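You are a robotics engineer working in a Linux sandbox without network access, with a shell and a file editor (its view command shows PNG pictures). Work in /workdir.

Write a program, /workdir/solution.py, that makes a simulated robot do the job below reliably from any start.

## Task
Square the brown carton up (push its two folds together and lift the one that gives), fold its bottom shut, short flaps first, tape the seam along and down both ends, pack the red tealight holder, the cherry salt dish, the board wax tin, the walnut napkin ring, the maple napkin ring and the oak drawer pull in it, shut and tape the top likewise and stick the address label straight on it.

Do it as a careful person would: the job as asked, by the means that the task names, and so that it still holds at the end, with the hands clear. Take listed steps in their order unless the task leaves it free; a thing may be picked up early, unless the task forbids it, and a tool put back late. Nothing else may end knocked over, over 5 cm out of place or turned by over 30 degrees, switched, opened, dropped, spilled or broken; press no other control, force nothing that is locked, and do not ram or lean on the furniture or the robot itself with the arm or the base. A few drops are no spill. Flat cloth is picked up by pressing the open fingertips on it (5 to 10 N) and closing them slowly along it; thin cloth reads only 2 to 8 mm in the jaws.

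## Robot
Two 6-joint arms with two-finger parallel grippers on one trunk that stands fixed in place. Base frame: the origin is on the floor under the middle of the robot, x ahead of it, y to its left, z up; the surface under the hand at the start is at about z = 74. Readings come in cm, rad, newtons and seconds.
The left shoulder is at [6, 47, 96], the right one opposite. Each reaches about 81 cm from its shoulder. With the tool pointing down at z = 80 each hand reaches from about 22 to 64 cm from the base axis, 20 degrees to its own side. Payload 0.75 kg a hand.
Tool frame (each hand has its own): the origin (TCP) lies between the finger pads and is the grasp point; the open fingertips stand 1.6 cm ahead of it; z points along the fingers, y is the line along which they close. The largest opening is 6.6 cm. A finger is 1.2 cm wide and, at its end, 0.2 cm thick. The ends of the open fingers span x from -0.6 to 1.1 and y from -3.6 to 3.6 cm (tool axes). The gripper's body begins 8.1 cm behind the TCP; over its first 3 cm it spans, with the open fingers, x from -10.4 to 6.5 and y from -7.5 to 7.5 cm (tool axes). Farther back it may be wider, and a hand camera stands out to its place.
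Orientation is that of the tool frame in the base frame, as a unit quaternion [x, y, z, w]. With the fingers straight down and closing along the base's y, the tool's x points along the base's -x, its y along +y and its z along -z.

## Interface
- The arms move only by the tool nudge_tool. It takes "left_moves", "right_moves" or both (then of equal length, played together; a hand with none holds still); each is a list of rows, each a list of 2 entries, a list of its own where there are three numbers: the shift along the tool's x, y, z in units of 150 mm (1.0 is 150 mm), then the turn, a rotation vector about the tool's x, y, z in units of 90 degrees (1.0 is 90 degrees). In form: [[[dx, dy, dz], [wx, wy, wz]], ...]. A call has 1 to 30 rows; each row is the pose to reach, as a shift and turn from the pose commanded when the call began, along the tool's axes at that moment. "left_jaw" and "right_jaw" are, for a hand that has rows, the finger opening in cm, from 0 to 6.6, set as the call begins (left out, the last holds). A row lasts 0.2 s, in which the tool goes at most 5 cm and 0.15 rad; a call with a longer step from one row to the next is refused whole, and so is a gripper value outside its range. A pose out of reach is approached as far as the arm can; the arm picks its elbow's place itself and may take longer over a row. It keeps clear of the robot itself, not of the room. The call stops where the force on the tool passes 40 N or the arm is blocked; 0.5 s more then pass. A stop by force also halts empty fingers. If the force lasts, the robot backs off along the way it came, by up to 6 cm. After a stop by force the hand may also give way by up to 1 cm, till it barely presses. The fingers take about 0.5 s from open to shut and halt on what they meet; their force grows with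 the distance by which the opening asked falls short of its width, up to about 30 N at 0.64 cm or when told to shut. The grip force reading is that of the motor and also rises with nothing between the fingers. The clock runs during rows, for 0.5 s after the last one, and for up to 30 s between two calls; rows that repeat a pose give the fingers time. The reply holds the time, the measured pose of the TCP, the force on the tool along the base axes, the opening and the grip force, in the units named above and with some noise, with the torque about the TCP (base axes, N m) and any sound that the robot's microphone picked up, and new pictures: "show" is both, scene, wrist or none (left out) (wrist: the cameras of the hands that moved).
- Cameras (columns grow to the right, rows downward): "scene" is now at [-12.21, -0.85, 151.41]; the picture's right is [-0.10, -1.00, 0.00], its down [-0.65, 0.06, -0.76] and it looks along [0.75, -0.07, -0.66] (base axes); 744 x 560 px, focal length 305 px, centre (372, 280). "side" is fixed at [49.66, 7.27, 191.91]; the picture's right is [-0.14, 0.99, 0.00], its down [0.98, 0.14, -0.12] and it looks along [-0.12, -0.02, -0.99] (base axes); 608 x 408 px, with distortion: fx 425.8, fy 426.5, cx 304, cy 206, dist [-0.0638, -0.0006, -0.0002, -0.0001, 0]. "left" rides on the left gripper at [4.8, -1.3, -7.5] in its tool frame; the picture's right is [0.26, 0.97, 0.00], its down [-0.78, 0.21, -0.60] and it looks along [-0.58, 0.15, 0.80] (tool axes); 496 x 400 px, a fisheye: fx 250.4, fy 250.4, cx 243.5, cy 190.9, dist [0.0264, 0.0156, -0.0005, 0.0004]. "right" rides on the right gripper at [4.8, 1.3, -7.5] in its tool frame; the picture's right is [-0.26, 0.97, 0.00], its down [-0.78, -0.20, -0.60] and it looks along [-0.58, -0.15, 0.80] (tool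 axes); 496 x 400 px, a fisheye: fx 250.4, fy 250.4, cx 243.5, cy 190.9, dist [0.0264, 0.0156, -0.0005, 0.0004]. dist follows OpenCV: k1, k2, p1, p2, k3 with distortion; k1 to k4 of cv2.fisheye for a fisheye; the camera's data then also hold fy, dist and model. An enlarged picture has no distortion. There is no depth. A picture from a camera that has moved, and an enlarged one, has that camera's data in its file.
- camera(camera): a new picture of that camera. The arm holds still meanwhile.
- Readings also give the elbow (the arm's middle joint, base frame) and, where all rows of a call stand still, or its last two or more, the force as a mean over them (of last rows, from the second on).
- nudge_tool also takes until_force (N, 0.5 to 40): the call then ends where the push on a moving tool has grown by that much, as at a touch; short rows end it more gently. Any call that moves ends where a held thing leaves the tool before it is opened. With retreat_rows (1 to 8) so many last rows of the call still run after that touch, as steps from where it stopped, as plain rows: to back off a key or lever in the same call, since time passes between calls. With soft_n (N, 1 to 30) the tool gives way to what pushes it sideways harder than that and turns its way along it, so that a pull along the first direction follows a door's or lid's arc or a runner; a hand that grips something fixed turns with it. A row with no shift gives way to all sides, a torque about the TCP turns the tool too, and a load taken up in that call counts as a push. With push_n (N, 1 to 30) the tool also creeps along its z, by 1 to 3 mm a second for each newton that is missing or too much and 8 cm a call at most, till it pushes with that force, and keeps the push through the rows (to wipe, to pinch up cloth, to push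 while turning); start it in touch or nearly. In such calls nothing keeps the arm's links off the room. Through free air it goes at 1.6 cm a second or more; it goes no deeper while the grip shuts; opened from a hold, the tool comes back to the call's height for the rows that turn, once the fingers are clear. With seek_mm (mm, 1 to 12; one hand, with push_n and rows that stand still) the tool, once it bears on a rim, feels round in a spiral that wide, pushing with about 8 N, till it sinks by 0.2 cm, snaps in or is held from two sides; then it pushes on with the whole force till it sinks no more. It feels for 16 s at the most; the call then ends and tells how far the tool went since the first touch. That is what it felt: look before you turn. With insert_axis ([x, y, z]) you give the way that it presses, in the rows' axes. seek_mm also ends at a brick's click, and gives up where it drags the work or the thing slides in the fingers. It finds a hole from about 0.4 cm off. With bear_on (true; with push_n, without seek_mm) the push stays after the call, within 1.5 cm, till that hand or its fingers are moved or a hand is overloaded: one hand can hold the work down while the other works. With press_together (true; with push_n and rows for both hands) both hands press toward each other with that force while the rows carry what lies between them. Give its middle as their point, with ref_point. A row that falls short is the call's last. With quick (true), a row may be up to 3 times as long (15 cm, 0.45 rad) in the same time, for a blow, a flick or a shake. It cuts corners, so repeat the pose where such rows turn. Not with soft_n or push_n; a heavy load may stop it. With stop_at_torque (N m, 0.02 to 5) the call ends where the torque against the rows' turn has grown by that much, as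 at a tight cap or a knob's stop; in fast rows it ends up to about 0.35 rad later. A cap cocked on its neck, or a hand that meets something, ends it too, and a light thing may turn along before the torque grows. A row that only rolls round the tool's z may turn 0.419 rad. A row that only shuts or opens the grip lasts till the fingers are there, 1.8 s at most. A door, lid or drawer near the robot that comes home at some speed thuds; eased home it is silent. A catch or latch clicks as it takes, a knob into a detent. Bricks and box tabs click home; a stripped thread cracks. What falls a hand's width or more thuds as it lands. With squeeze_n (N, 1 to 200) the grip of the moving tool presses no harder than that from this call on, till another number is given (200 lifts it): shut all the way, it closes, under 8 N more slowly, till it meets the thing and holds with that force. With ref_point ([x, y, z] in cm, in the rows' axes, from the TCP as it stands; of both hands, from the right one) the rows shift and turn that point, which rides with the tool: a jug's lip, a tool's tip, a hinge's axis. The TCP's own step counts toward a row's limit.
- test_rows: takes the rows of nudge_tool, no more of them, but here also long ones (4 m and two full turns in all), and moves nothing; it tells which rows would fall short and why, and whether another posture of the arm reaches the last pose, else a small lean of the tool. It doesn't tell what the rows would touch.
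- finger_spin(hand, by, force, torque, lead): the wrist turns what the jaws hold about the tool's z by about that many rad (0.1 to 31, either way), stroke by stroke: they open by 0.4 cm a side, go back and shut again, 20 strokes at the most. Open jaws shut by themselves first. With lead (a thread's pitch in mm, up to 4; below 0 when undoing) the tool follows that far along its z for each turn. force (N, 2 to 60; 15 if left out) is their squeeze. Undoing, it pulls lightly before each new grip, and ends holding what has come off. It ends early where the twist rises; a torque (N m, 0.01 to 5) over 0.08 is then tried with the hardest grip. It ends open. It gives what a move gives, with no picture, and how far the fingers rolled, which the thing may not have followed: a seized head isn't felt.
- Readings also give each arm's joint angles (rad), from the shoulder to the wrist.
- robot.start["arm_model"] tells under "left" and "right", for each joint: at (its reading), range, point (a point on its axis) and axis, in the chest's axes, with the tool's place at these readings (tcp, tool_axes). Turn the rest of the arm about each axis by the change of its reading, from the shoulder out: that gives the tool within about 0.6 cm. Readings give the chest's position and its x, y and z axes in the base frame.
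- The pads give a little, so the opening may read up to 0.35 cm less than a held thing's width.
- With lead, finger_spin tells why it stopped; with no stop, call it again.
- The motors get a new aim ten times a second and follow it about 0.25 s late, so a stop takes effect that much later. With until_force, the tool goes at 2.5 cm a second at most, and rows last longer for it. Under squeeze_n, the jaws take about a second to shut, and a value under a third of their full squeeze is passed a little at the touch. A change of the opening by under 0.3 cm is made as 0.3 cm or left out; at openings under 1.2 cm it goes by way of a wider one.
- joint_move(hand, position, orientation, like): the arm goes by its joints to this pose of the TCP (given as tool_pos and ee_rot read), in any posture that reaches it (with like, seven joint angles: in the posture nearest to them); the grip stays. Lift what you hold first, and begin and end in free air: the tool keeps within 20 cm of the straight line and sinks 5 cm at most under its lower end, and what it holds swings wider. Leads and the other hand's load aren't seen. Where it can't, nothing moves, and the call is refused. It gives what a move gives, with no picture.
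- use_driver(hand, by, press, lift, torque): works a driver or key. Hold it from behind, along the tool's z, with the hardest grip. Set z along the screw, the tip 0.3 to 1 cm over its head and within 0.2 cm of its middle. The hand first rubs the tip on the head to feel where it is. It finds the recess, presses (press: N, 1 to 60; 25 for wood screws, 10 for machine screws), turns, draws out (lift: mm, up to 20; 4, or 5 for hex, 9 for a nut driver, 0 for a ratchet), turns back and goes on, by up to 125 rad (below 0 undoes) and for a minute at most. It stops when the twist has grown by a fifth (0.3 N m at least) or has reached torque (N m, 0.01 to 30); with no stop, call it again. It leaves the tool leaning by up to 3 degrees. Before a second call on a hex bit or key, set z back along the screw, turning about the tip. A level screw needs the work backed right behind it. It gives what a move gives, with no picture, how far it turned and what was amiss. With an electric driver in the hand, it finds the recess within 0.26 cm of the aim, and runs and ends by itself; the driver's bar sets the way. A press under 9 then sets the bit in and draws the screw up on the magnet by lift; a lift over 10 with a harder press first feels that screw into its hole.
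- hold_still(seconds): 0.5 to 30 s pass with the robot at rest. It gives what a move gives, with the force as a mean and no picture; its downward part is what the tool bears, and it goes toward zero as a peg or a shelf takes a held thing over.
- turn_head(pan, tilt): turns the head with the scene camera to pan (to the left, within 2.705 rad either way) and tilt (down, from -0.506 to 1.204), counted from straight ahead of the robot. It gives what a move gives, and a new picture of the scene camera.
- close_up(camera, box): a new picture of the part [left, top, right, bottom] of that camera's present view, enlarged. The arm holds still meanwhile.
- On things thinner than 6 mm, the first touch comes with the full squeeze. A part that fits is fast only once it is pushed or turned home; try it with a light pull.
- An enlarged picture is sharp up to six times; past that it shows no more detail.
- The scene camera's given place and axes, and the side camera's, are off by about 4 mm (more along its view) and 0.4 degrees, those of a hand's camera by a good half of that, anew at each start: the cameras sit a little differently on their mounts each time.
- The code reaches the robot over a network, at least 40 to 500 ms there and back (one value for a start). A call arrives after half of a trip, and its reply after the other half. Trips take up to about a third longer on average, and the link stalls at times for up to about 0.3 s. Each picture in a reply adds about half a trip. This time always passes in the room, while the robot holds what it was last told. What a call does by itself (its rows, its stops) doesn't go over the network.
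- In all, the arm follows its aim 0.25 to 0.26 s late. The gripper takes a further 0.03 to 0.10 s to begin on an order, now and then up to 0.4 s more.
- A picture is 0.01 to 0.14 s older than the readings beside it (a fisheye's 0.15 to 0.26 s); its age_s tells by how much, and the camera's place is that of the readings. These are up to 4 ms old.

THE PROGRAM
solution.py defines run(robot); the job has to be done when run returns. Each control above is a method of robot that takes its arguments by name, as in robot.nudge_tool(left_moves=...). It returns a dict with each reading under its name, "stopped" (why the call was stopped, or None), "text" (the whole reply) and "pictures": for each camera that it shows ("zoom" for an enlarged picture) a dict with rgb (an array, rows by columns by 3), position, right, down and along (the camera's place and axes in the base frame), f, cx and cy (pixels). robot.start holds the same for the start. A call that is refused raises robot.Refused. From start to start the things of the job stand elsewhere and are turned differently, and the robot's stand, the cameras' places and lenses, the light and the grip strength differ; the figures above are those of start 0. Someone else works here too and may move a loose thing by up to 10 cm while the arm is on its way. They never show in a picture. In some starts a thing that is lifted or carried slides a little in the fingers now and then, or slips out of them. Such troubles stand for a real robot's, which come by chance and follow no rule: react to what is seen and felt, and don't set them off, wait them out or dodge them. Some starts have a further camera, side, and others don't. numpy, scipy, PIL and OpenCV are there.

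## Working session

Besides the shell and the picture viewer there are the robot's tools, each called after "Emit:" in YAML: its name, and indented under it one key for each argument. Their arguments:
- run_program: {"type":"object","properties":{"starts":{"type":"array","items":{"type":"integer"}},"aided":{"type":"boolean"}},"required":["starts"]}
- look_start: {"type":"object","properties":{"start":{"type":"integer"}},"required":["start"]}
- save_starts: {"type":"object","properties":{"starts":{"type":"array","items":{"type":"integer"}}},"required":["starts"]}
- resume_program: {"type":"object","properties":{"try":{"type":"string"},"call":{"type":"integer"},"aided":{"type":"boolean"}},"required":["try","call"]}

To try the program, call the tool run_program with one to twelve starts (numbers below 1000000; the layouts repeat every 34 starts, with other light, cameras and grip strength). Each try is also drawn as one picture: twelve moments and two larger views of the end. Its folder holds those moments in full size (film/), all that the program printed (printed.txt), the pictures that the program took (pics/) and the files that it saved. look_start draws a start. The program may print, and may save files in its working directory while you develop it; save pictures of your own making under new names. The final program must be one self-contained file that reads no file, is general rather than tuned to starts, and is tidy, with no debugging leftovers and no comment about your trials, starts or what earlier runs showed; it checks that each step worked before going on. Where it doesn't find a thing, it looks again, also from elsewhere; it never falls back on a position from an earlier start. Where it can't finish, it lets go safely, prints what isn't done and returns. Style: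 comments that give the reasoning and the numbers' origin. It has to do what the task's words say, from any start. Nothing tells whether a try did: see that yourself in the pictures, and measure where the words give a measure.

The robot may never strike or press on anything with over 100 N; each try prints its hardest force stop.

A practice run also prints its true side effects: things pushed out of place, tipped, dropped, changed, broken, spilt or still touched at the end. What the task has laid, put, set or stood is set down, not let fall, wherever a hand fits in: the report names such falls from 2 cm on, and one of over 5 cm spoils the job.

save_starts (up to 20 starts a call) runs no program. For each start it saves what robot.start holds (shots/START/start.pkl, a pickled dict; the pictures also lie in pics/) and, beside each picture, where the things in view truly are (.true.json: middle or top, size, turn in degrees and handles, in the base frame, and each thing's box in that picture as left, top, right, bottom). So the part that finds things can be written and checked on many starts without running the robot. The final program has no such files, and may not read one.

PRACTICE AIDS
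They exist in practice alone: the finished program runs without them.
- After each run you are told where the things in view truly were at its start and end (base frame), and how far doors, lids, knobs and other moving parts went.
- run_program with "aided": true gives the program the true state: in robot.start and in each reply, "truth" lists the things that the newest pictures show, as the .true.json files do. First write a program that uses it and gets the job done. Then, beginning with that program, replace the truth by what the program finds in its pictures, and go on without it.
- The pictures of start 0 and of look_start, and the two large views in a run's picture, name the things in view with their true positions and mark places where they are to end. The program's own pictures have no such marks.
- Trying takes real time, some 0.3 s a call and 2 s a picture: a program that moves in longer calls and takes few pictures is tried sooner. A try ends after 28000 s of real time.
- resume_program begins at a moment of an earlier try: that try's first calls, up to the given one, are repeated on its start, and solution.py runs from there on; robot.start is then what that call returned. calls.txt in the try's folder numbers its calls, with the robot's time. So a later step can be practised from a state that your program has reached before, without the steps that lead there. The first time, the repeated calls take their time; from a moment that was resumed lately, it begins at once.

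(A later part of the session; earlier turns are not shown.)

```bash
cd /workdir/dev/p; cat c_things.py
```

```text
# ---------------------------------------------------------------------------------------------
# Finding things by their edges
# ---------------------------------------------------------------------------------------------

class Edges:
    """How well strokes in space agree with the edges in a picture.

    A stroke is a pair of points close together on an edge of a thing. Each pixel holds its edge's
    direction as (cos, sin) of twice the angle, so the lighter side doesn't matter. Its length
    levels off toward 1 above the contrast of wood grain, so one strong edge outweighs nothing.
    """

    GRAIN = 0.002  # squared step of the log colour from pixel to pixel that counts half

    def __init__(self, view):
        self.view = view
        down, right = np.gradient(blurred(np.log(view.rgb + 10), 1.0), axis=(0, 1))
        field = np.dstack([(right ** 2 - down ** 2).sum(axis=2), 2 * (right * down).sum(axis=2)])
        field /= np.linalg.norm(field, axis=2, keepdims=True) + self.GRAIN
        field[[0, -1]] = field[:, [0, -1]] = 0
        self.fields = {0: field}

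    def agreement(self, strokes, blur=0):
        """From -1 to 1 for each stroke; blur, in pixels, lets near misses count."""
        if blur not in self.fields:
            self.fields[blur] = blurred(self.fields[0], blur)
        ends = self.view.project(strokes)
        u, v = np.moveaxis(ends[..., 1, :] - ends[..., 0, :], -1, 0)
        found = sample(self.fields[blur], ends.mean(axis=-2))
        return (found[..., 0] * (v * v - u * u) - found[..., 1] * 2 * u * v) / (u * u + v * v + 1e-9)

    def sweep(self, strokes, shifts, blur):
        """The mean agreement of the strokes at each of many level shifts."""
        middles, ends = strokes.mean(axis=1), self.view.project(strokes)
        u, v = (ends[:, 1] - ends[:, 0]).T
        wanted = np.column_stack([v * v - u * u, -2 * u * v]) / (u * u + v * v + 1e-9)[:, None]
        self.agreement(strokes, blur)
        found = sample(self.fields[blur], self.view.project(middles + shifts[:, None]))
        return np.einsum('sij,ij->s', found, wanted) / len(strokes)


def level_grid(reach_x, reach_y, step):
    xs, ys = (np.arange(-int(r / step), int(r / step) + 1) * step for r in (reach_x, reach_y))
    return np.array([(x, y, 0) for x in xs for y in ys])


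def climb(merit, start, steps, rounds=4):
    """Pattern search: tries each value a step up and down, and halves the steps when none helps."""
    best, steps = np.array(start, float), np.array(steps, float)
    top = merit(best)
    for _ in range(rounds):
        for _ in range(12):
            before = top
            for change in np.diag(steps)[steps > 0]:
                for trial in (best + change, best - change):
                    value = merit(trial)
                    if value > top:
                        best, top = trial, value
                        break
            if top == before:
                break
        steps /= 2
    return best, top


def line(a, b, spacing=1.5):
    """Strokes along a straight edge."""
    a, b = np.asarray(a, float), np.asarray(b, float)
    count = max(1, round(np.linalg.norm(b - a) / spacing))
    shares = (np.arange(count)[:, None] + vec(0.4, 0.6)) / count
    return a + shares[..., None] * (b - a)


def circle(centre, radius, first=0, last=360, count=20):
    """Strokes along a level circle, or the part of it between two headings."""
    angles = rad(first + (last - first) * (np.arange(count)[:, None] + vec(0.4, 0.6)) / count)
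    return centre + radius * np.stack([np.cos(angles), np.sin(angles), 0 * angles], -1)


def placed(points, x, y, yaw):
    """Points of a thing's own frame, with that frame set on the table."""
    return points @ about_z(rad(yaw)).T + vec(x, y, TABLE)


# ---------------------------------------------------------------------------------------------
# The carton
# ---------------------------------------------------------------------------------------------

# The carton's make: inner length and width, the walls' height, the flaps' reach, the card's
# thickness. The short flaps' creases lie one card lower, so that they fold in under the long ones.
LENGTH, WIDTH, HEIGHT, FLAP, CARD = 22.0, 16.0, 10.1, 8.1, 0.35
LONG, SHORT = [0, 2], [1, 3]  # walls and their flaps, counted round the tube


class Carton:
    """The carton's place and shape.

    Its state is x, y, yaw, the angle between a long and a short wall, and how far each flap is
    folded in: four at the tube's upper or far end, then four at its lower or near end. It either
    lies on a long wall, or stands with its tube's middle at a height over the table.
    """

    def __init__(self, state, height=None):
        self.state, self.height = np.array(state, float), height
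        self.fit = 0.0
        x, y, self.yaw, self.corner = self.state[:4]
        self.flaps = self.state[4:8]
        self.e = heading(self.yaw)  # along the long walls
        self.n = left_of(self.e)
        if height is None:
            self.centre = vec(x, y, TABLE + CARD + WIDTH / 2 * np.sin(rad(self.corner)))
            self.axes = np.array([self.e, Z, self.n])
        else:
            self.centre = vec(x, y, TABLE + height)
            self.axes = np.array([self.e, self.n, Z])
        self.top = self.centre + (HEIGHT + CARD) / 2 * Z  # of a standing carton's shut flaps

    def changed(self, entries, values):
        state = self.state.copy()
        state[entries] = values
        return Carton(state, self.height)

    def creases(self):
        """The tube's four inner corners, halfway along it."""
        long, short = LENGTH / 2 * X, WIDTH / 2 * heading(self.corner)
        corners = np.array([-long - short, long - short, long + short, short - long])
        return self.centre + corners @ self.axes

    def panels(self):
        """Corners of the four walls and the eight flaps, in the middle of the card."""
        first = self.creases()
        along = np.roll(first, -1, axis=0) - first
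        way = along / np.linalg.norm(along, axis=1, keepdims=True)
        tube = self.axes[2]
        out = np.cross(way, tube) * np.linalg.det(self.axes)
        first = first + out * CARD / 2
        half = HEIGHT / 2 - CARD * vec(0, 1, 0, 1)[:, None]
        quads = [np.stack([first - half * tube, first + along - half * tube,
                           first + along + half * tube, first + half * tube], 1)]
        for end, angles in ((1, self.state[4:8]), (-1, self.state[8:])):
            angles = rad(angles)[:, None]
            reach = FLAP * (end * tube * np.cos(angles) - out * np.sin(angles))
            a = first + end * half * tube + 0.3 * way  # flaps are cut 0.3 narrower on each side
            b = a + along - 0.6 * way
            quads.append(np.stack([a, b, b + reach, a + reach], 1))
        return np.concatenate(quads)

    def tracing(self, camera):
        """The edges that a camera sees: each stroke's weights of the corners, and its panel."""
        quads = self.panels()
        weights = []
        for index, quad in enumerate(quads):
            if index < 4:
                sides = [1] if index % 2 or self.corner > 15 else []
            else:
                sides = [1, 2, 3] + [0] * int(abs(self.state[index]) > 15)
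            for side in sides:
                a, b = 4 * index + side, 4 * index + (side + 1) % 4
                length = np.linalg.norm(quad[side] - quad[(side + 1) % 4])
                weights.append(line(np.eye(48)[a], np.eye(48)[b], 1.5 * np.sqrt(2) / length))
        weights = np.concatenate(weights)
        points = weights.mean(axis=1) @ quads.reshape(-1, 3)
        rays = camera - points
        rays /= np.linalg.norm(rays, axis=1, keepdims=True)
        seen = points[:, 0] + rays[:, 0] * (DECK_TOP - points[:, 2]) / rays[:, 2] > DECK_FRONT
        for quad in quads:
            basis = np.linalg.inv([quad[1] - quad[0], quad[3] - quad[0],
                                   unit(np.cross(quad[1] - quad[0], quad[3] - quad[0]))])
            local, slope = (points - quad[0]) @ basis, rays @ basis
            distance = -local[:, 2] / (slope[:, 2] + 1e-12)
            hit = local[:, :2] + slope[:, :2] * distance[:, None]
            seen &= ~((distance > 0.25) & np.all((hit > 0) & (hit < 1), axis=1))
        weights = weights[seen]
        return weights, np.argmax(weights[:, 0], axis=1) // 4

    def strokes(self, weights):
        return weights @ self.panels().reshape(-1, 3)

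    def refined(self, edges, entries, steps):
        """The same carton with some entries of its state fitted to a picture."""
        carton = self
        for blur, share in ((3, 1), (1, 0.3)):
            weights = carton.tracing(edges.view.position)[0]

            def merit(values):
                return edges.agreement(self.changed(entries, values).strokes(weights), blur).mean()

            values, _ = climb(merit, carton.state[entries], np.multiply(steps, share), 3)
            carton = self.changed(entries, values)
        carton.fit = edges.agreement(carton.strokes(weights)).mean()
        return carton

    def located(self, edges, reach, turns):
        """The same carton, looked for within reach (x, y) of its place and at these turns."""
        shifts = level_grid(*reach, 1.0)
        blur = round(0.45 * edges.view.scale(self.centre))
        leads = []
        for by in turns:
            turned = self.changed(2, self.yaw + by)
            strokes = turned.strokes(turned.tracing(edges.view.position)[0])
            scores = edges.sweep(strokes[::2], shifts, blur)
            x, y = self.state[:2] + shifts[np.argmax(scores), :2]
            leads.append((scores.max(), x, y, turned.yaw))
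        found = [self.changed([0, 1, 2], lead[1:]).refined(edges, [0, 1, 2], [0.5, 0.5, 1.5])
                 for lead in sorted(leads)[-4:]]
        return max(found, key=lambda carton: carton.fit)


FLAT = [2] + [0] * 8  # the shape of the carton as it comes


# ---------------------------------------------------------------------------------------------
# The other things
# ---------------------------------------------------------------------------------------------

def block(low, high):
    return np.array(list(itertools.product(*zip(low, high))), float)


def lathed(*profile):
    """Points on a turned shape given as (radius, height) pairs."""
    return np.concatenate([circle(z * Z, r, count=24).mean(axis=1) for r, z in profile])


def rectangle(x0, x1, y0, y1, z):
    corners = [(x0, y0, z), (x1, y0, z), (x1, y1, z), (x0, y1, z)]
    return np.concatenate([line(a, b, 1.0) for a, b in zip(corners, corners[1:] + corners[:1])])


def silhouette(view, points):
    """Strokes round the outline of a convex thing."""
    hull = cv2.convexHull(view.project(points).astype(np.float32), returnPoints=False).ravel()
    return np.concatenate([line(points[a], points[b], 0.8) for a, b in zip(hull, np.roll(hull, -1))])


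class Thing:
    """A rigid thing on the table, known by its outline, some marks on it and its tint.

    All points are in the thing's own frame, with z from the table. A tint is the log of the
    colour less that of the table's wood, as (red - green, blue - green, green).
    """

    def __init__(self, name, solid, marks, spots, tint, bulk, period=0):
        self.name, self.solid, self.marks = name, solid, marks
        self.spots, self.tint = np.array(spots, float), vec(*tint)
        self.bulk = bulk      # rounded boxes that contain it: x from, to, y from, to, rounding, top
        self.period = period  # the turn after which it looks the same; 0 if it is round
        self.place = None     # x, y, yaw where it was last seen

    def at(self, points):
        return placed(np.asarray(points, float), *self.place)

    def distance(self, points):
        """From each of the points to the thing."""
        own = (points - self.at(NONE)) @ about_z(rad(self.place[2]))
        gaps = []
        for x0, x1, y0, y1, rounding, top in self.bulk:
            aside = np.linalg.norm(own[..., :2] - np.clip(own[..., :2], (x0, y0), (x1, y1)), axis=-1)
            aside, above = aside - rounding, own[..., 2] - top
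            gaps.append(np.where((aside > 0) & (above > 0), np.hypot(aside, above),
                                 np.maximum(aside, above)))
        return np.min(gaps, axis=0)

    def strokes(self, view, place):
        marks = placed(self.marks, *place)
        if self.solid is None:
            return marks
        return np.concatenate([silhouette(view, placed(self.solid, *place)), marks])

    def likeness(self, view, points):
        """How well the tint fits, from 0 to 1. Light and shade count less than hue."""
        off = (sample(view.tints(), view.project(points)) - self.tint) / vec(0.11, 0.11, 0.45)
        return np.exp(-0.5 * np.sum(off ** 2, axis=-1)).mean(axis=-1)

    def find(self, edges, near, reach):
        """Its best place within reach (x, y) of a point, and its merit there, from 0 to 1."""
        view, shifts = edges.view, level_grid(*reach, 0.7)
        blur = round(0.3 * view.scale(vec(*near[:2], TABLE)))
        leads = []
        for yaw in np.arange(0, self.period, 5) if self.period else [0]:
            place = (*near[:2], yaw)
            likeness = self.likeness(view, placed(self.spots, *place) + shifts[:, None])
            likely = np.argsort(likeness)[-300:]
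            scores = edges.sweep(self.strokes(view, place), shifts[likely], blur) * likeness[likely]
            leads += [(scores[i], *(near[:2] + shifts[likely[i], :2]), yaw)
                      for i in np.argsort(scores)[-3:]]
        return max((self.refine(edges, lead[1:]) for lead in sorted(leads)[-3:]), key=lambda f: f[1])

    def refine(self, edges, place):
        for blur, step in ((3, 0.4), (1, 0.1)):
            x, y, yaw = place
            own = (self.strokes(edges.view, place) - vec(x, y, TABLE)) @ about_z(rad(yaw))
            place, _ = climb(lambda at: edges.agreement(placed(own, *at), blur).mean(), place,
                             [step, step, 5 * step * bool(self.period)], 3)
        agreement = edges.agreement(placed(own, *place)).mean()
        return place, agreement * np.sqrt(self.likeness(edges.view, placed(self.spots, *place)))


BOARD = 1.2  # the goods wait on a board this thick


def ring_of_spots(radius, z):
    return circle(z * Z, radius, count=10).mean(axis=1)


def good(name, profile, mark, spot, tint):
    """A round ware, from its profile and the radii of a circle and of its tint on its top."""
    radius, top = max(r for r, _ in profile), BOARD + profile[-1][1]
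    marks = circle(top * Z, mark) if mark else np.zeros((0, 2, 3))
    return Thing(name, lathed(*[(r, BOARD + z) for r, z in profile]), marks,
                 ring_of_spots(spot, top), tint, [(0, 0, 0, 0, radius, top)])


# Sizes and tints are those of the wares, the gun and the label as the scene camera shows them.
def make_goods():
    barrel = [(2.1, 0), (2.44, 1), (2.44, 2), (2.1, 3)]
    top = BOARD + 3.4
    return [
        good('cherry salt dish', [(2.1, 0), (2.77, 0.75), (2.77, 3)], 2.33, 2.55, (0.19, -0.02, -0.16)),
        Thing('red tealight holder', block((-2.6, -2.6, BOARD), (2.6, 2.6, top)), circle(top * Z, 2),
              ring_of_spots(2.3, top), (0.4, 0.19, -0.58), [(-2.6, 2.6, -2.6, 2.6, 0, top)], 90),
        good('board wax tin', [(2.6, 0), (2.7, 2.3)], 2.3, 1.8, (-0.4, 0.1, -0.3)),
        good('walnut napkin ring', barrel, 1.68, 1.85, (-0.01, 0.17, -0.48)),
        good('oak drawer pull', [(2.08, 2.9), (1.3, 3.5)], None, 1.0, (0, 0, -0.09)),
        good('maple napkin ring', barrel, 1.68, 1.85, (-0.11, 0.15, 0.24))]


def make_board():
    spots = [(x, y, BOARD) for x in (-8.2, 0, 8.2) for y in (-12.2, -4.4, 4.4, 12.2)]
    return Thing('board of goods', None, rectangle(-9, 9, -13, 13, BOARD), spots,
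                 (-0.28, 0.2, -0.35), [(-9, 9, -13, 13, 0, BOARD)], 180)


def make_gun():
    """The tape gun on its side: origin under the roll's hub, x from the handle to the roller."""
    marks = np.concatenate([circle(5.3 * Z, 3.75), circle(5.3 * Z, 5.4),
                            circle(vec(10.6, -6, 5.4), 1.22, count=10)])
    spots = list(ring_of_spots(2.5, 5.3)) + [(x, -2.6, 4.5) for x in range(-17, -7, 2)]
    bulk = [(0, 0, 0, 0, 5.4, 5.8), (5, 10, -6, -2, 2, 5.8), (-18, -5, -2.6, -2.6, 1.2, 4.7),
            (-7, -4, -2, 2, 0, 0.5)]
    return Thing('tape gun', block((-18.85, -3.6, 1.7), (-6.2, -1.6, 4.5)), marks, spots,
                 (0.79, 0.2, -0.8), bulk, 360)


def make_label():
    """The label in its feeder: origin under the label's middle, its free end toward -x."""
    marks = np.concatenate([rectangle(-5, 5, -3.5, 3.5, 7.5), rectangle(-2.6, 9.15, -5.9, 5.9, 7.3)[12:36]])
    spots = [(x, y, 7.5) for x in (-4.5, -1, 1.5, 4.5) for y in (-3.1, 3.1)]
    return Thing('address label', None, marks, spots, (-0.17, 0.26, 0.56),
                 [(-5, 9.3, -6, 6, 0, 7.6)], 360)
```

```bash
cd /workdir/dev/p; cat e_square.py f_turn.py
```

```text
# ---------------------------------------------------------------------------------------------
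# What all steps of the job share
# ---------------------------------------------------------------------------------------------

def level(v):
    return vec(v[0], v[1], 0)


def poke(arm, point, force=NONE):
    """Fingertips at a point, as upright as the arm's reach of 60 cm to the wrist allows."""
    outward = level(point - arm.shoulder)
    lean = deg(np.arcsin(np.clip((np.linalg.norm(outward) - 55) / 21.6, 0.1, 0.6)))
    return tip_at(point, frame_zx(leaning((-unit(outward), lean)), -outward), force)


def raised(pose, by):
    return pose[0] + by * Z, pose[1]


class Step:
    def __init__(self, bench):
        self.bench, self.body = bench, bench.body
        self.left, self.right = self.body.arms

    @property
    def carton(self):
        return self.bench.carton

    def hands(self, poses, **options):
        """Moves both hands through a list of (left pose, right pose)."""
        self.body.move(*map(list, zip(*poses)), **options)

    def reach(self, poses, **options):
        """Takes both hands to poses through free air."""
        self.body.move(*(self.body.arc(arm, pose) for arm, pose in zip(self.body.arms, poses)),
                       step=4.8, twist=0.14, **options)

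    def fly(self, arm, pose, **options):
        """Takes one hand to a pose through free air."""
        self.body.go(arm, self.body.arc(arm, pose), step=4.8, twist=0.14, **options)

    def rise(self, by, *arms):
        self.body.move(**{arm.name: raised(arm.aim, by) for arm in arms or self.body.arms}, step=2)


# ---------------------------------------------------------------------------------------------
# Squaring the carton up
# ---------------------------------------------------------------------------------------------

CORNER = vec(0.84, 0, 1.6)  # the corner of the shut fingertips on their steeper side


def chisel(point, way, tilt, force=NONE):
    """Shut fingers that lean back from a push along a way, their leading corner at a point."""
    R = frame_zx(leaning((-way, tilt)), way)
    return point - R @ CORNER, R, force


class Squaring(Step):
    # The flat carton opens only if it is pushed close to its creases. The left one is 0.3 cm over
    # the table, and so is the corner of a 1 cm wide fingertip that stands on it at this tilt.
    TILT = 17

    def fold_poses(self, carton, gaps, height, force=NONE):
        """Both hands out from the flat carton's folds, their corners at a height."""
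        return [chisel(level(fold) + (TABLE + height) * Z - gap * way, way, self.TILT, force)
                for fold, way, gap in zip(carton.creases()[::2], (carton.e, -carton.e), gaps)]

    def squeezing_place(self):
        """How to move the flat carton, by as little as will do, so that both hands fit beside it."""
        bench, here = self.bench, self.carton.state[:3]
        outline = rectangle(-19, 19, -13.2, 13.2, 0.5).mean(axis=1)[::2]
        poses = self.fold_poses(Carton([0, 0, 0] + FLAT), (0.5, 2), 0.3)
        hands = np.concatenate([p + hand_points(0) @ R.T for p, R, _ in poses]) - TABLE * Z
        hands = hands[hands[:, 2] < 10]
        tips = np.array([(-20, 0, 0), (21.5, 0, 0)])
        yaws = [here[2]] + list(range(-114, -65, 6))
        spots = np.array(list(itertools.product(here[0] + np.arange(-15, 9), here[1] + np.arange(-12, 13), [0])))
        options = []
        for yaw in yaws:
            def at(points):
                return placed(points, 0, 0, yaw) + spots[:, None]

            room = np.min([bench.room(at(hands)), bench.room(at(outline)) + 1,
                           at(tips)[..., 0].min(axis=1) - bench.front - 1, spots[:, 0] - 31], axis=0)
            effort = np.hypot(*(spots[:, :2] - here[:2]).T) + 0.25 * abs(wrap(yaw - here[2]))
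            merit = np.minimum(room, 2.2) - 0.04 * effort + 2.0 * (effort < 0.01) * (room > 0.9)
            options += [(m, r, x, y, yaw) for m, r, (x, y, _) in zip(merit, room, spots)]
        options.sort(reverse=True)
        tight = min(bench.room(placed(outline, *here)), 0.3) - 0.5
        for _, room, *place in options[:1500]:
            change = np.r_[place[:2] - here[:2], wrap(place[2] - here[2])]
            poses = self.fold_poses(Carton(place + FLAT), (0.5, 2), 0.3)
            if (abs(wrap(place[2] + 90)) < 35 and
                    all(arm.ease(*pose[:2]) > 10 for arm, pose in zip(self.body.arms, poses)) and
                    all(bench.room(placed(outline, *(here + change * i / 8))) > tight for i in range(1, 8))):
                log('place', here, change, f'room {room:.1f}')
                return change
        raise Trouble('there is no room for the hands beside the carton')

    def drag(self, change):
        """Slides and turns the flat carton under both hands, which grip card better than wood does."""
        carton = self.carton
        spots = [level(carton.centre + along * carton.e) + (TABLE + top) * Z
                 for along, top in ((-14.5, 0.8), (11, 1.15))]
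        if spots[0][1] < spots[1][1] - 10:
            spots.reverse()

        def pressing(share, lift, force=0, rubbing=0):
            poses = []
            for arm, spot in zip(self.body.arms, spots):
                lever = turn(Z, change[2] * share) @ (spot - carton.centre)
                way = level(change) + rad(change[2]) * left_of(lever)
                poses.append(poke(arm, carton.centre + lever + share * level(change) + lift * Z,
                                  force * Z - rubbing * way / max(np.linalg.norm(way), 2)))
            return poses

        self.reach(pressing(0, 10), left_jaw=0, right_jaw=0)
        self.hands([pressing(0, 1), pressing(0, 0, 7)], step=1.5, hold=1)
        self.hands([pressing(share, 0, 7, 4) for share in np.linspace(0, 1, 9)] + [pressing(1, 0, 7)],
                   step=1, hold=1)
        self.hands([pressing(1, 1), pressing(1, 10)], step=2)
        self.bench.retire()
        self.bench.carton = carton.changed([0, 1, 2], carton.state[:3] + change)

    def make_room(self):
        for _ in range(5):
            change = self.squeezing_place()
            if np.abs(change).max() < 0.01:
                return
            self.drag(change)
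            self.bench.see_carton()

    def feel_table(self):
        """Sets both tips down beside the folds; the touch ties the calibration to the table."""
        body, gaps = self.body, (0.6, 1.8)
        self.reach(self.fold_poses(self.carton, gaps, 10), left_jaw=0, right_jaw=0)
        self.hands([self.fold_poses(self.carton, gaps, height) for height in (3, 1.2)], step=1.5)
        heights = None
        for force in (2, 5, 8, 11):
            self.hands([self.fold_poses(self.carton, gaps, 0.2, force * Z)], step=0.4)
            before, heights = heights, np.array([lowest(*body.pose(arm)) - TABLE for arm in body.arms])
            if before is not None and np.all(before - heights < 0.06):
                break
        log('touch', force, heights)
        if np.abs(heights).max() > 0.5:  # the calibration is better than that
            return False
        self.bench.touches += [(arm, *body.joints(arm)) for arm in body.arms]
        self.bench.adjust()
        return True

    def corners(self):
        return [p + R @ CORNER for p, R in map(self.body.pose, self.body.arms)]

    def squeeze(self, height):
        """Pushes the folds together and lifts the right one. Tells whether the carton gave.

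        The left tip stays on the table as a stop. The right one comes in clear of it, since a tip
        that is pushed over the table digs in, and meets its fold at the given height.
        """
        body, u = self.body, self.carton.e
        stop = self.corners()[0]
        fold = level(stop) + TABLE * Z + (LENGTH + WIDTH) * u

        def right(gap, height, force=NONE):
            return chisel(fold + gap * u + height * Z, -u, self.TILT, force)

        aim = height
        for _ in range(3):
            body.go(self.right, [right(2.4, aim + 1.5), right(2, aim + 0.4)], step=0.8)
            aim -= self.corners()[1][2] - TABLE - height - 0.4
            body.go(self.right, right(0.9, aim), step=0.4)
            miss = self.corners()[1][2] - TABLE - height
            if abs(miss) < 0.12:
                break
            aim -= miss
        body.go(self.right, right(0, aim, 1.5 * u), step=0.4)
        log_fold(self, f'met {aim:.2f}')

        def pushing(force, angle):
            gap, lift = WIDTH * (np.cos(rad(angle)) - 1), WIDTH * np.sin(rad(angle - 2))
            diagonal = (LENGTH + WIDTH + gap) * u + lift * Z
            push = force * unit(diagonal)
            poses = chisel(stop, u, self.TILT, 7 * Z - push), right(gap, aim + lift, push - (angle == 2) * Z)
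            return poses, np.linalg.norm(diagonal)

        for force, angle in ((18, 2), (18, 7), (18, 14), (16, 22), (14, 33)):
            poses, span = pushing(force, angle)
            self.hands([poses], step=0.5, hold=1)
            log_fold(self, f'F{force} {angle}')
            left, right_corner = self.corners()
            spare = np.linalg.norm(right_corner - left) - span
            if spare < -0.9:  # a tip has slipped off
                return False
        if spare > 0.9:  # it has been lifted as a whole
            self.hands([pushing(force, angle)[0] for force, angle in ((8, 20), (6, 4), (0, 2))], step=0.8)
        return spare <= 0.9

    def open_up(self, goal):
        """Takes the right fold round the crease next to it, past square to the card's stop.

        The creases spring back by 45 degrees, so 135 leaves 90. Meanwhile both hands slide the
        carton to a goal (x, y, yaw). The left hand has to lean away from the rising wall, and it
        climbs the wall to keep its body over the goods.
        """
        left, right = self.corners()
        yaw = azimuth(right - left)
        end = vec(*goal[:2], 0) - LENGTH / 2 * heading(goal[2])

        def at(angle):
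            share = np.interp(angle, [33, 65], [0, 1])
            u = heading(yaw + share * wrap(goal[2] - yaw))
            A = level(left + share * (end - left)) + (TABLE + CARD) * Z
            wall = u * np.cos(rad(angle)) + Z * np.sin(rad(angle))
            C = A + LENGTH * u + WIDTH * wall
            diagonal = np.interp(angle, [33, 50, 90, 105], [12, 8, 5, 0]) * unit(C - A)
            down = np.interp(angle, [60, 85, 100, 135], [0, 12, 12, 8]) * Z
            climb_by = np.interp(angle, [50, 78], [0, 4])
            hold = A + climb_by * wall + np.interp(angle, [33, 40, 55], [0, 0.25, 0.3]) * (Z - u * (angle > 50))
            return (chisel(hold, u, np.interp(angle, [50, 78], [self.TILT, 30]), -(diagonal @ u) * u),
                    chisel(C, -u, self.TILT, diagonal + down))

        for angles in ((37, 41, 45, 50), (55, 60, 65, 70), (74, 78, 82, 86)):
            self.hands([at(angle) for angle in angles], step=1)
            log_fold(self, f'arc {angles[-1]}')
        p, R, _ = self.left.aim
        u = heading(goal[2])
        self.body.go(self.left, [(p - 2 * u + 2 * Z, R), (p - 10 * u + 14 * Z, R)], step=2)
        self.bench.retire(self.left)
        self.body.go(self.right, [at(angle)[1] for angle in range(90, 141, 5)], step=1)
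        log_fold(self, 'arc 140')
        self.body.wait(12)
        self.body.go(self.right, [(p + 1.5 * Z, R) for p, R, _ in (at(a)[1] for a in range(135, 85, -10))], step=1)
        self.body.shift(self.right, 4 * u + 6 * Z, step=1.5)
        self.bench.retire(self.right)
        self.bench.carton = Carton([*goal, 90] + [0] * 8)

    def run(self):
        for height in (0.78, 0.65, 0.9, 0.7, 0.85):  # the right fold spans 0.55 to 1.15
            self.make_room()
            if self.feel_table() and self.squeeze(height):
                break
            self.rise(10)
            self.bench.retire()
            self.bench.see_carton()
        else:
            raise Trouble("the carton didn't open")
        self.open_up((38, min(self.carton.centre[1] + 4, 7), -90))
        self.bench.see_carton(shape=[3], reach=4)


# ---------------------------------------------------------------------------------------------
# Turning the carton: first onto its top flaps, later over onto its taped bottom
# ---------------------------------------------------------------------------------------------

ON_FLAPS, UPRIGHT = HEIGHT / 2 + FLAP, HEIGHT / 2 + CARD / 2  # heights of the tube's middle


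def flanks(middle, yaw, roll, tilt=0, gap=0, force=0, load=NONE):
    """Both hands level against the long walls. At roll 0 their fingers are side by side."""
    e = heading(yaw)
    n = left_of(e)
    return [tip_at(middle + side * n * (WIDTH / 2 + CARD + gap),
                   turn(e, side * tilt) @ turn(n, -roll) @ frame_zx(-side * n, -Z),
                   side * force * n + load) for side in (1, -1)]


class Turning(Step):
    SQUEEZE = 10  # lifts the carton by friction and doesn't dent it
    LAST_GRIP = 9.2, -2.5, 12  # on the upright carton: height, way along it, the hands' tilt

    def work_place(self, upright):
        """Where the carton is to stand: x, y, yaw.

        The right arm can take the gun down both end walls, and the left one reaches all of the
        carton, only near (36, 0) with the seam at -30 degrees.
        """
        bench = self.bench
        spots = np.array(list(itertools.product(np.arange(35.5, 41), np.arange(-7.0, 5), [0])))
        points = rectangle(-11.4, 11.4, -8.4, 8.4, 0.5).mean(axis=1)[::2]
        if upright:
            height, along, tilt = self.LAST_GRIP
            points = np.concatenate([points] + [
                p + hand_points(4.5) @ R.T for gap in (0, 2.5)
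                for p, R, _ in flanks(vec(along, 0, height), 0, 0, tilt, gap)])
        options = []
        for yaw in range(-39, -20, 3):
            room = np.minimum(bench.room(placed(points, 0, 0, yaw) + spots[:, None]),
                              spots[:, 0] - bench.front - 7.5)
            merit = (np.minimum(room, 1.5) - 0.04 * np.hypot(spots[:, 0] - 36, spots[:, 1])
                     - 0.02 * abs(yaw + 30))
            options += [(m, r, x, y, yaw) for m, r, (x, y, _) in zip(merit, room, spots)]
        log('work place', np.round(max(options), 1))
        return list(max(options)[2:])

    def stand_on_top_flaps(self):
        """The left hand takes the lying carton by its uppermost bottom flap and hangs it upright."""
        body, left, lying = self.body, self.left, self.carton
        standing = Carton(self.work_place(False) + [lying.corner] + [0] * 8, ON_FLAPS)
        along = HEIGHT / 2 + 5.2  # from the wall's middle to the grip, 3 cm in from the flap's edge
        grip = lying.panels()[2].mean(axis=0) - along * lying.n
        hang = standing.panels()[2].mean(axis=0) + along * Z
        # The hand comes from the left, where its arm is, and tilted, to keep its rail off the deck.
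        flat = frame_zy(turn(Z, -30) @ lying.n, Z)
        R = turn(lying.e, -12) @ flat
        hung = (np.column_stack([standing.e, -Z, standing.n]) @
                np.column_stack([lying.e, lying.n, Z]).T @ flat)
        back = grip - 7 * R[:, 2]
        self.fly(left, (back + 14 * Z, R), left_jaw=5)
        body.go(left, [(back + 2 * Z, R), (back, R), (grip + 0.2 * Z, R)], step=2)
        body.jaws(left, 0, rows=5, squeeze_n=200)
        log_hand(self, 'gripped', left)
        left.load = [(-1.0 * Z, vec(0, 0, 9))]
        body.go(left, (grip + 14 * Z, R), step=1.5)
        body.go(left, [(hang + 7 * Z, hung), (hang + 2 * Z, hung)], step=2, twist=0.1)
        left.load = []
        body.go(left, (hang - 0.2 * Z, hung, 1.5 * Z), step=0.6)
        log_hand(self, 'down', left)
        body.jaws(left, 4)
        clear = hang - 6 * hung[:, 2]
        body.go(left, [(clear, hung), (clear + 3 * Z + 10 * standing.n, hung)], step=2)
        self.bench.retire(left)
        self.bench.carton = standing
        self.bench.see_carton(shape=[3])

    def quarter_turn(self, grip, yaw, extent, goal, goal_yaw, tilt):
        """Takes the carton between both hands, rolls it toward the robot and sets it down.

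        The extent is how far the carton reaches from the grip: back, ahead and down. It stays
        just clear of the table all the way.
        """
        back, ahead, down = extent
        self.hands([flanks(grip, yaw, -90, gap=gap) for gap in (2.5, 0)], step=1.2)
        self.hands([flanks(grip, yaw, -90, force=self.SQUEEZE)], hold=1)
        log_hand(self, 'squeezed', self.left, self.right)
        poses = []
        for share in np.linspace(0, 1, 10):
            roll = rad(90 * share)
            middle = level(grip + (goal - grip) * share) + (TABLE + 2 + back * np.sin(roll) + down * np.cos(roll)) * Z
            poses.append(flanks(middle, yaw + (goal_yaw - yaw) * share, 90 * share - 90,
                                tilt * share ** 2, force=self.SQUEEZE))
        self.hands(poses, step=1.5, twist=0.09)
        self.hands([flanks(goal - 0.2 * Z, goal_yaw, 0, tilt, force=self.SQUEEZE, load=Z)], step=0.6)
        log_hand(self, 'set down', self.left, self.right)
        self.hands([flanks(goal, goal_yaw, 0, tilt, gap) for gap in (0, 2.5)], step=1)

    def turn_over(self):
        """Two quarter turns, with a rest on the end wall between them: the wrists can't roll more."""
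        carton = self.carton
        x, y, yaw = self.work_place(True)
        height, along, tilt = self.LAST_GRIP
        half = LENGTH / 2 + CARD
        grip = carton.top - 4 * Z - along * carton.e
        self.reach(flanks(grip + 9 * Z, carton.yaw, -90, 10, 4), left_jaw=4.5, right_jaw=4.5)
        rest_yaw = yaw / 2
        rest = vec(x - 1.5, (y + carton.centre[1]) / 2, TABLE + half - along)
        self.quarter_turn(grip, carton.yaw, (half - along, half + along, grip[2] - TABLE), rest, rest_yaw, 0)
        grip = rest + (height - 4) * heading(rest_yaw)
        self.hands([flanks(rest + 2.5 * Z, rest_yaw, 0, gap=2.5), flanks(grip + 2.5 * Z, rest_yaw, -90, gap=2.5)],
                   twist=0.14)
        goal = vec(x, y, TABLE + height) + along * heading(yaw)
        self.quarter_turn(grip, rest_yaw, (height, 0, half - along), goal, yaw, tilt)
        self.hands([flanks(goal + 18 * Z, yaw, 0, tilt, 5)], step=2.5)
        self.bench.retire()
        self.bench.carton = Carton([x, y, yaw, 180 - carton.corner] + [0] * 4 + [90] * 4, UPRIGHT)
        self.bench.see_carton(shape=[4, 5, 6, 7], reach=3)
```

```bash
cd /workdir/dev/p; cat g_fold.py h_tape.py i_pack.py j_label.py k_job.py
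```

```text
# ---------------------------------------------------------------------------------------------
# Folding the flaps at the carton's upper end
# ---------------------------------------------------------------------------------------------

def on_flap(angle, radius, force=0):
    """A fingertip on the outer face of a flap: (inward, up) from the crease, and the flap's push."""
    along = vec(np.sin(rad(angle)), np.cos(rad(angle)))
    out = vec(-along[1], along[0])
    return radius * along + CARD * out, force * out


def in_air(inward, up):
    return vec(inward, up), vec(0, 0)


class Folding(Step):
    """Opposite flaps are always pushed at once, since the carton is too light to stay put."""

    def at_short_flaps(self, spot, push, leans):
        """Left hand at the near flap, right hand at the far one, each leaning outward.

        They also lean to their own sides, from tips on the other side of the seam, so that their
        bodies pass between the long flaps.
        """
        carton, poses = self.carton, []
        for side, lean in zip((-1, 1), leans):
            out, aside = side * carton.e, side * carton.n
            point = (carton.top + (LENGTH / 2 + CARD / 2 - spot[0]) * out + 2.5 * aside
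                     + (spot[1] - 0.6) * Z)
            poses.append(tip_at(point, frame_zx(leaning((-aside, 15), (out, lean)), -aside),
                                push[1] * Z - push[0] * out))
        return poses

    def at_long_flaps(self, spot, push, lean):
        """Each hand at the long flap on its side, leaning outward, with its block outside."""
        carton, poses = self.carton, []
        for out, block_side in ((carton.n, carton.n), (-carton.n, 0.6 * carton.e - carton.n)):
            point = carton.top + (WIDTH / 2 + CARD / 2 - spot[0]) * out + (spot[1] - 0.2) * Z
            poses.append(tip_at(point, frame_zx(leaning((out, lean)), -block_side),
                                push[1] * Z - push[0] * out))
        return poses

    def spread_long_flaps(self):
        """Bends the long flaps out and down, which makes room for the hand that packs."""
        self.reach(self.at_long_flaps(*in_air(-2, 16), 15), left_jaw=0, right_jaw=0)
        self.hands([self.at_long_flaps(*in_air(2.5, up), 12) for up in (10.5, 6.3)], step=2)
        self.hands([self.at_long_flaps(*in_air(*spot), 10)
                    for spot in ((-2, 6.3), (-5, 4.5), (-6.5, 2), (-6.5, 0.3))], step=1)
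        self.body.wait(3)
        self.hands([self.at_long_flaps(*in_air(*spot), 12) for spot in ((-5, 4), (-3, 9), (-6, 15))], step=2)
        self.bench.retire()
        self.bench.carton = self.carton.changed([4, 6], -45)
        self.bench.see_carton(shape=[4, 5, 6, 7])

    def fold_short_flaps(self):
        """A crease springs back by up to 60 degrees, so the flaps go well into the carton."""
        start = in_air(-2.8 + min(0, 6.3 * np.sin(rad(self.carton.flaps[SHORT].min()))), 6.3)
        above = [raised(pose, 7) for pose in self.at_short_flaps(*start, (15, -8))]
        self.reach([(p + 8 * side * self.carton.n, R) for (p, R), side in zip(above, (1, -1))],
                   left_jaw=0, right_jaw=0)
        self.hands([above, self.at_short_flaps(*start, (15, -8))], step=2.5)
        for angle, radius, force, leans in ((-3, 6.3, 0, (15, -8)), (10, 6.3, 8, (15, -3)),
                                            (35, 6.3, 7, (16, 5)), (65, 6.2, 7, (18, 12)),
                                            (90, 5.6, 7, (18, 14)), (115, 5, 6, (10, 9)),
                                            (138, 4.6, 6, (3, 3)), (149, 4.4, 7, (0, 0))):
            self.hands([self.at_short_flaps(*on_flap(angle, radius, force), leans)], step=1)
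            log_flaps(self, f'short {angle}')
        self.body.wait(4)
        self.hands([self.at_short_flaps(*in_air(*spot), leans) for spot, leans in (
            ((3.5, -1), (5, 3)), ((3, 5), (10, 3)), ((3, 12), (15, -8)))], step=1.5)
        self.body.move(*((arm.aim[0] + 3 * Z + 10 * arm.side * self.carton.n, arm.aim[1])
                         for arm in self.body.arms))
        log_flaps(self, 'short free')

    def fold_long_flaps(self):
        first = min(self.carton.flaps[LONG].min(), 0)
        outside = on_flap(first, 6.5)[0] + vec(-3.2, 0)
        self.reach(self.at_long_flaps(*in_air(outside[0] - 1, 16), 32))
        self.hands([self.at_long_flaps(*in_air(*outside), 32)], step=2.5)
        for angle, force in ((first, 0), (first + 12, 4), (max(first + 30, 0), 7), (35, 8), (60, 8), (80, 8), (91, 10)):
            self.hands([self.at_long_flaps(*on_flap(angle, 6.4, force), 32)], step=1)
            log_flaps(self, f'long {angle:.0f}')
        self.body.wait(6)
        self.hands([self.at_long_flaps(*in_air(*spot), 30) for spot in ((4.5, 4), (2, 8), (-4, 13))], step=2)

    def hold_shut(self):
        """The open left hand comes down astride the seam before the long flaps have sprung back far."""
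        carton, body = self.carton, self.body
        R = frame_zy(-Z + 0.15 * carton.e, carton.n)
        spot = carton.top - 4 * carton.e
        self.bench.retire(self.right)
        self.fly(self.left, tip_at(spot + 9 * Z, R), left_jaw=6.6)
        log_flaps(self, 'above')
        body.go(self.left, [tip_at(spot + 4.5 * Z, R), tip_at(spot + 0.5 * Z, R, 6 * Z), tip_at(spot, R, 15 * Z)],
                step=1)
        log_flaps(self, 'held'); log_hand(self, 'held', self.left)
        self.bench.carton = carton.changed([3, 4, 5, 6, 7], 90)

    def shut(self):
        self.fold_short_flaps()
        self.fold_long_flaps()
        self.hold_shut()


# ---------------------------------------------------------------------------------------------
# Taping
# ---------------------------------------------------------------------------------------------

def gun_axes(pitch, e):
    """The gun's own x, y and z when it stands over a line along e, its head down by the pitch."""
    x = e * np.cos(rad(pitch)) - Z * np.sin(rad(pitch))
    y = e * np.sin(rad(pitch)) + Z * np.cos(rad(pitch))
    return np.column_stack([x, y, np.cross(x, y)])


class Taping(Step):
    # In the gun's frame (see make_gun): the roller's middle, the grip close behind the head, where
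    # the weight twists it least, and the middle of the gun's 0.42 kg.
    ROLLER, GRIP, WEIGHT = vec(10.6, -6, 2.9), vec(-9.1, -2.6, 2.3), vec(-1.9, -1, 2.4)
    # Fingers across the handle, slanted toward the head so that the wrist can follow all pitches.
    HELD = frame_zy(vec(np.sin(rad(30)), 0, -np.cos(rad(30))), -Y)
    GIVE = 0.095  # N m that the pads take for each degree that the gun twists between them
    HULL = np.concatenate([lathed((5.3, 0.5), (5.3, 5.3)), lathed((1.22, 0.3), (1.22, 5.4)) + level(ROLLER),
                           block((-7, -5.4, 0), (0.6, 2, 0)), block((10, -6.6, 0), (10.9, -5.4, 0))])

    def __init__(self, bench):
        super().__init__(bench)
        self.held, self.grip = self.HELD, self.GRIP
        self.way_up = []

    def holding(self, roller, axes, force=NONE):
        """The hand's pose for a place of the roller, the gun's axes and a push on the roller."""
        lever = axes @ (self.ROLLER - self.grip)
        twist = np.cross(lever, force) @ axes[:, 2] / 100 / self.GIVE
        return roller - lever, turn(axes[:, 2], -twist) @ axes @ self.held, force

    def take_gun(self):
        """Lifted flat, the gun would swing in the jaws; so its head stays down till it stands."""
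        body, right, gun = self.body, self.right, self.bench.gun
        seen = None
        while seen is None or np.abs(gun.place - seen).max() > 1.5:
            seen = gun.place
            self.fly(right, (gun.at(self.GRIP) + 14 * Z, about_z(rad(seen[2])) @ self.HELD), right_jaw=5)
            self.bench.spot(gun)
        lying, roller = about_z(rad(gun.place[2])), gun.at(self.ROLLER)
        pose = self.holding(roller, lying)
        body.go(right, [raised(pose, 8), raised(pose, 2), pose], step=1.5)
        body.jaws(right, 0, rows=6, squeeze_n=200)
        log_hand(self, 'gun gripped', right)
        if body.opening(right) < 1.5:
            raise Trouble("the fingers missed the gun's handle")
        right.load = [(-0.42 * 9.81 * Z, self.HELD.T @ (self.WEIGHT - self.GRIP))]
        right.push_at = self.HELD.T @ (self.ROLLER - self.GRIP)
        swing = spin_of(gun_axes(65, lying[:, 0]) @ lying.T)
        self.way_up = [pose]
        for share in np.linspace(0.1, 1, 10):
            axes = spin(swing * share) @ lying
            height = np.interp(share, [0, 0.2, 0.5, 1], [0, 0.6, 0.8, 8]) - ((self.HULL - self.ROLLER) @ axes[2]).min()
            self.way_up.append(self.holding(level(roller) + (TABLE + height) * Z, axes))
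        body.go(right, self.way_up, step=1.5, twist=0.07)
        log_gun(self, 'stands')

    def return_gun(self):
        body, right = self.body, self.right
        body.go(right, [raised(self.way_up[-1], 6), self.way_up[-1]], step=2, twist=0.07)
        body.go(right, self.way_up[::-1], step=1.5, twist=0.07)
        right.load, right.push_at = [], TIP
        body.jaws(right, 5)
        self.rise(14, right)
        self.bench.retire(right)

    def roll(self, *spots, step=0.7, twist=0.05):
        """Takes the roller through spots: along the seam, up from the top, pitch, push along, push up."""
        carton = self.carton
        self.body.heard = []
        self.body.go(self.right, [
            self.holding(carton.top + along * carton.e + up * Z, gun_axes(pitch, carton.e),
                         push_along * carton.e + push_up * Z)
            for along, up, pitch, push_along, push_up in spots], step=step, twist=twist)
        log_gun(self, str(spots[-1]))

    def hold_aside(self):
        """The left hand leaves the seam to the gun and presses near the long wall instead."""
        carton, body = self.carton, self.body
        p, R, _ = self.left.aim
        body.go(self.left, [(p + 1.5 * Z, R), (p + 5 * Z - carton.e + 2 * carton.n, R),
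                            (p + 6 * Z + 10 * carton.n, R)], step=2)
        R = frame_zx(leaning((carton.n, 38)), -carton.n)
        spot = carton.top + 6.5 * carton.n
        self.fly(self.left, tip_at(spot + 5 * Z + 2.5 * carton.n, R), left_jaw=0)
        body.go(self.left, [tip_at(spot + 1.5 * Z, R), tip_at(spot + 0.2 * Z, R, 18 * Z)], step=1)

    def lay_strip(self):
        """Up the far wall, along the seam and down the near wall, with the roller lifted at the edges."""
        carton, body = self.carton, self.body
        wall, top = LENGTH / 2 + CARD + 1.25, 1.35  # the roller's middle when it touches them
        body.go(self.right, [self.holding(carton.top + along * carton.e + aside * carton.n + 4 * Z,
                                          gun_axes(pitch, carton.e))
                             for along, aside, pitch in ((16, -16, 75), (17, 0, 85))], step=2.5, twist=0.06)
        self.roll((wall + 1.5, -2.6, 92, 0, 0), step=2)
        self.roll((wall, -2.6, 103, 0, 0))
        self.roll((wall, -2.6, 103, 7, 0))
        self.roll((wall, -1.3, 103, 7, 0))
        self.roll((wall, -1.3, 100, 0, 0), (wall + 0.5, 0.5, 97, 0, 0), (wall - 0.5, 2.6, 95, 0, 0), (8.3, 2.6, 90, 0, 0))
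        self.roll((8.3, top, 90, 0, 8))
        self.roll((6.5, top, 88, 0, 8))
        self.hold_aside()
        self.roll((0, top, 82, 0, 8))
        self.roll((-8.5, top, 72, 0, 8))
        self.roll((-8.5, top, 72, 0, 0), (-9, 2.6, 68, 0, 0), (-14, 2.3, 50, 0, 0))
        self.roll((-14, -1.3, 35, 0, 0), (-wall, -1.3, 35, 0, 0))
        self.roll((-wall, -1.3, 35, -6, 0))
        self.roll((-wall, -4.8, 35, -6, 0), step=0.4)
        # Drawn 10 cm away from where it last stuck, the tape parts at the blade.
        self.roll((-wall, -4.7, 35, 0, 0), (-wall - 2, -4, 45, 0, 0))
        self.roll((-16, 0, 65, 0, 0), (-16, 7, 75, 0, 0), step=2, twist=0.08)
        body.go(self.right, self.holding(carton.top - 12 * carton.e - 20 * carton.n + 8 * Z,
                                         gun_axes(70, carton.e)), step=2)
        log_gun(self, 'away')

    def run(self):
        """Tapes the flaps that the left hand holds shut."""
        self.take_gun()
        self.lay_strip()
        self.rise(3, self.left)
        self.body.shift(self.left, 11 * Z + 6 * self.carton.n)
        self.bench.retire(self.left)
        self.return_gun()


# ---------------------------------------------------------------------------------------------
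# Packing
# ---------------------------------------------------------------------------------------------

class Packing(Step):
    # Two rows of three, along and across the carton, in the order of make_goods: the wide wares
    # go into the row on the left hand's side.
    SLOTS = [(-6, 2.9), (0, 2.9), (6, 2.9), (-6, -2.9), (0, -2.9), (6, -2.9)]
    GRIP = 1.9  # height over a ware's foot at which the pads take it

    @staticmethod
    def hand_axes(e, along, roll):
        """Fingers that close across e. They lean away from the nearer end wall, and so does the block."""
        side, lean = (-1, 18) if along > 3 else (1, 18) if along < -3 else (1, -12)
        return turn(e, roll) @ turn(left_of(e), side * lean) @ frame_zx(-Z, -side * e)

    @staticmethod
    def gripping(point, R):
        return point - 0.7 * R[:, 2], R

    def grasp(self, ware, along, waiting):
        """The hand's axes at a ware: with room for both fingers, and little roll on to its slot."""
        point = ware.at((BOARD + self.GRIP) * Z)
        others = [thing for thing in waiting if thing is not ware]
        options = []
        for yaw in ware.place[2] + np.arange(0, 360, ware.period or 10):
            R = self.hand_axes(heading(yaw), along, 0)
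            ease = min(self.left.ease(*raised(self.gripping(point, R), by)) for by in (0, 14))
            fingers = self.gripping(point, R)[0] + hand_points(6.6)[:12] @ R.T
            fingers = np.concatenate([fingers, 2 * point - fingers + 2 * (fingers[:, 2:] - point[2]) * Z])
            room = min([thing.distance(fingers).min() for thing in others] + [1.2])
            options.append((room + min(ease, 15) / 3 - 0.003 * abs(wrap(yaw - self.carton.yaw)), yaw))
        return point, self.hand_axes(heading(max(options)[1]), along, 0)

    def pick(self, ware, along, waiting):
        body, left = self.body, self.left
        seen = None
        while seen is None or np.abs(ware.place - seen)[:2].max() > 1:
            seen = ware.place
            self.fly(left, raised(self.gripping(*self.grasp(ware, along, waiting)), 14), left_jaw=6.6)
            self.bench.spot(ware)
        pose = self.gripping(*self.grasp(ware, along, waiting))
        body.go(left, [raised(pose, 8), raised(pose, 3.5)], step=2.5)
        body.go(left, pose, step=1)
        body.jaws(left, 0, rows=6, squeeze_n=20)
        log_hand(self, ware.name, left)
        body.go(left, raised(pose, 18), step=3)

    def put(self, ware, along, across):
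        body, left, carton = self.body, self.left, self.carton
        width, roll = body.opening(left), 18 * np.sign(across)  # the roll keeps the rail off the long wall
        R = self.hand_axes(carton.e, along, roll)
        slot = level(carton.centre + along * carton.e + across * carton.n)
        slot[2] = TABLE + 2 * CARD + self.GRIP + 0.45 * width * np.sin(rad(18)) + 0.1
        above = level(carton.centre + 0.6 * along * carton.e + 0.5 * across * carton.n) + (TABLE + 21.5) * Z
        above = self.gripping(above, turn(carton.e, -8) @ spin(spin_of(R @ self.hand_axes(carton.e, along, roll).T)) @ self.hand_axes(carton.e, along, 0))
        self.fly(left, above)
        pose = self.gripping(slot, R)
        body.go(left, [raised(pose, 9), raised(pose, 2)], step=2)
        body.go(left, pose, step=0.7)
        log_hand(self, 'in', left)
        body.jaws(left, min(6.6, width + 0.8))
        body.go(left, [raised(pose, 9), above], step=2)
        log_goods(self)

    def run(self):
        waiting = list(self.bench.goods)
        for ware, (along, across) in zip(self.bench.goods, self.SLOTS):
            self.pick(ware, along, waiting)
            self.put(ware, along, across)
            waiting.remove(ware)
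        self.bench.retire(self.left)
        self.bench.see_carton(shape=[4, 5, 6, 7])


# ---------------------------------------------------------------------------------------------
# The label
# ---------------------------------------------------------------------------------------------

def nipping(way, tilt):
    """Fingers that point along a way, tilted down, one over the other."""
    return frame_zx(way * np.cos(rad(tilt)) - Z * np.sin(rad(tilt)), -left_of(way))


class Labelling(Step):
    NIP = vec(-3.6, 0, 7.5)  # 1.4 cm in from the end that overhangs the feeder's peel bar
    FLIPPED = vec(0, -0.3, 2.6, 0, -1, 1.5)  # so near its shoulder the hand lies level with the wrist bent up

    def take(self):
        body, right, label = self.body, self.right, self.bench.label
        self.bench.spot(label)
        way, spot = heading(label.place[2]), label.at(self.NIP)
        R = nipping(way, 22)
        body.swing(right, tip_at(spot - 5 * way + 14 * Z, R), like=self.FLIPPED)
        body.go(right, [tip_at(spot - 5 * way + 2 * Z, R), tip_at(spot - 3 * way, R)], step=2, right_jaw=2.6)
        body.go(right, tip_at(spot, R), step=1)
        body.jaws(right, 0, rows=6, squeeze_n=200)
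        log_label(self, 'nipped')
        body.go(right, [tip_at(spot - back * way + up * Z, R)
                        for back, up in ((1, 0.5), (3, 1.5), (6, 4), (8, 9), (8, 16))], step=0.7)
        log_label(self, 'peeled')

    def stick(self):
        """Lays the label on the right long flap, far end first, and presses it on bit by bit."""
        body, left, right, carton = self.body, self.left, self.right, self.carton
        e, middle = carton.e, carton.top - 4.1 * carton.n + 0.1 * Z
        R, pressing = nipping(e, 35), frame_zx(leaning((carton.n, 38)), -carton.n)

        def press(along):
            spot = middle + along * e
            body.go(left, [tip_at(spot + 2 * Z, pressing), tip_at(spot + Z, pressing),
                           tip_at(spot, pressing, 8 * Z)], step=1)

        def release():
            body.go(left, (left.aim[0] + 2 * Z, pressing), step=1)

        body.go(right, body.arc(right, tip_at(middle - 1.5 * e + 11 * Z, R)), step=3, twist=0.1)
        log_label(self, 'above')
        body.go(right, [tip_at(middle + along * e + up * Z, R) for along, up in (
            (-1.5, 7), (-1.8, 5.5), (-2.6, 3.5), (-3.3, 1.8), (-3.5, 1.2))], step=1)
        log_label(self, 'laid')
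        self.fly(left, tip_at(middle + 3 * e + 7 * Z + 2 * carton.n, pressing), left_jaw=0)
        press(3.5)
        release()
        press(1)
        body.jaws(right, 0.8, rows=5)
        body.go(right, [tip_at(middle - 6 * e + 1.5 * Z, R), tip_at(middle - 8 * e + 6 * Z, R)], step=0.7)
        self.rise(6, right)
        self.bench.retire(right)
        for along in (-1.5, -4):
            release()
            press(along)
        release()
        body.shift(left, 12 * Z + 12 * carton.n)
        self.bench.retire(left)
        log_label(self, 'stuck')

    def run(self):
        self.take()
        self.stick()


def steps(bench):
    turning, folding = Turning(bench), Folding(bench)
    return [('square', Squaring(bench).run), ('stand', turning.stand_on_top_flaps), ('shut1', folding.shut),
            ('tape1', Taping(bench).run), ('over', turning.turn_over), ('spread', folding.spread_long_flaps),
            ('pack', Packing(bench).run), ('shut2', folding.shut), ('tape2', Taping(bench).run),
            ('label', Labelling(bench).run)]
```

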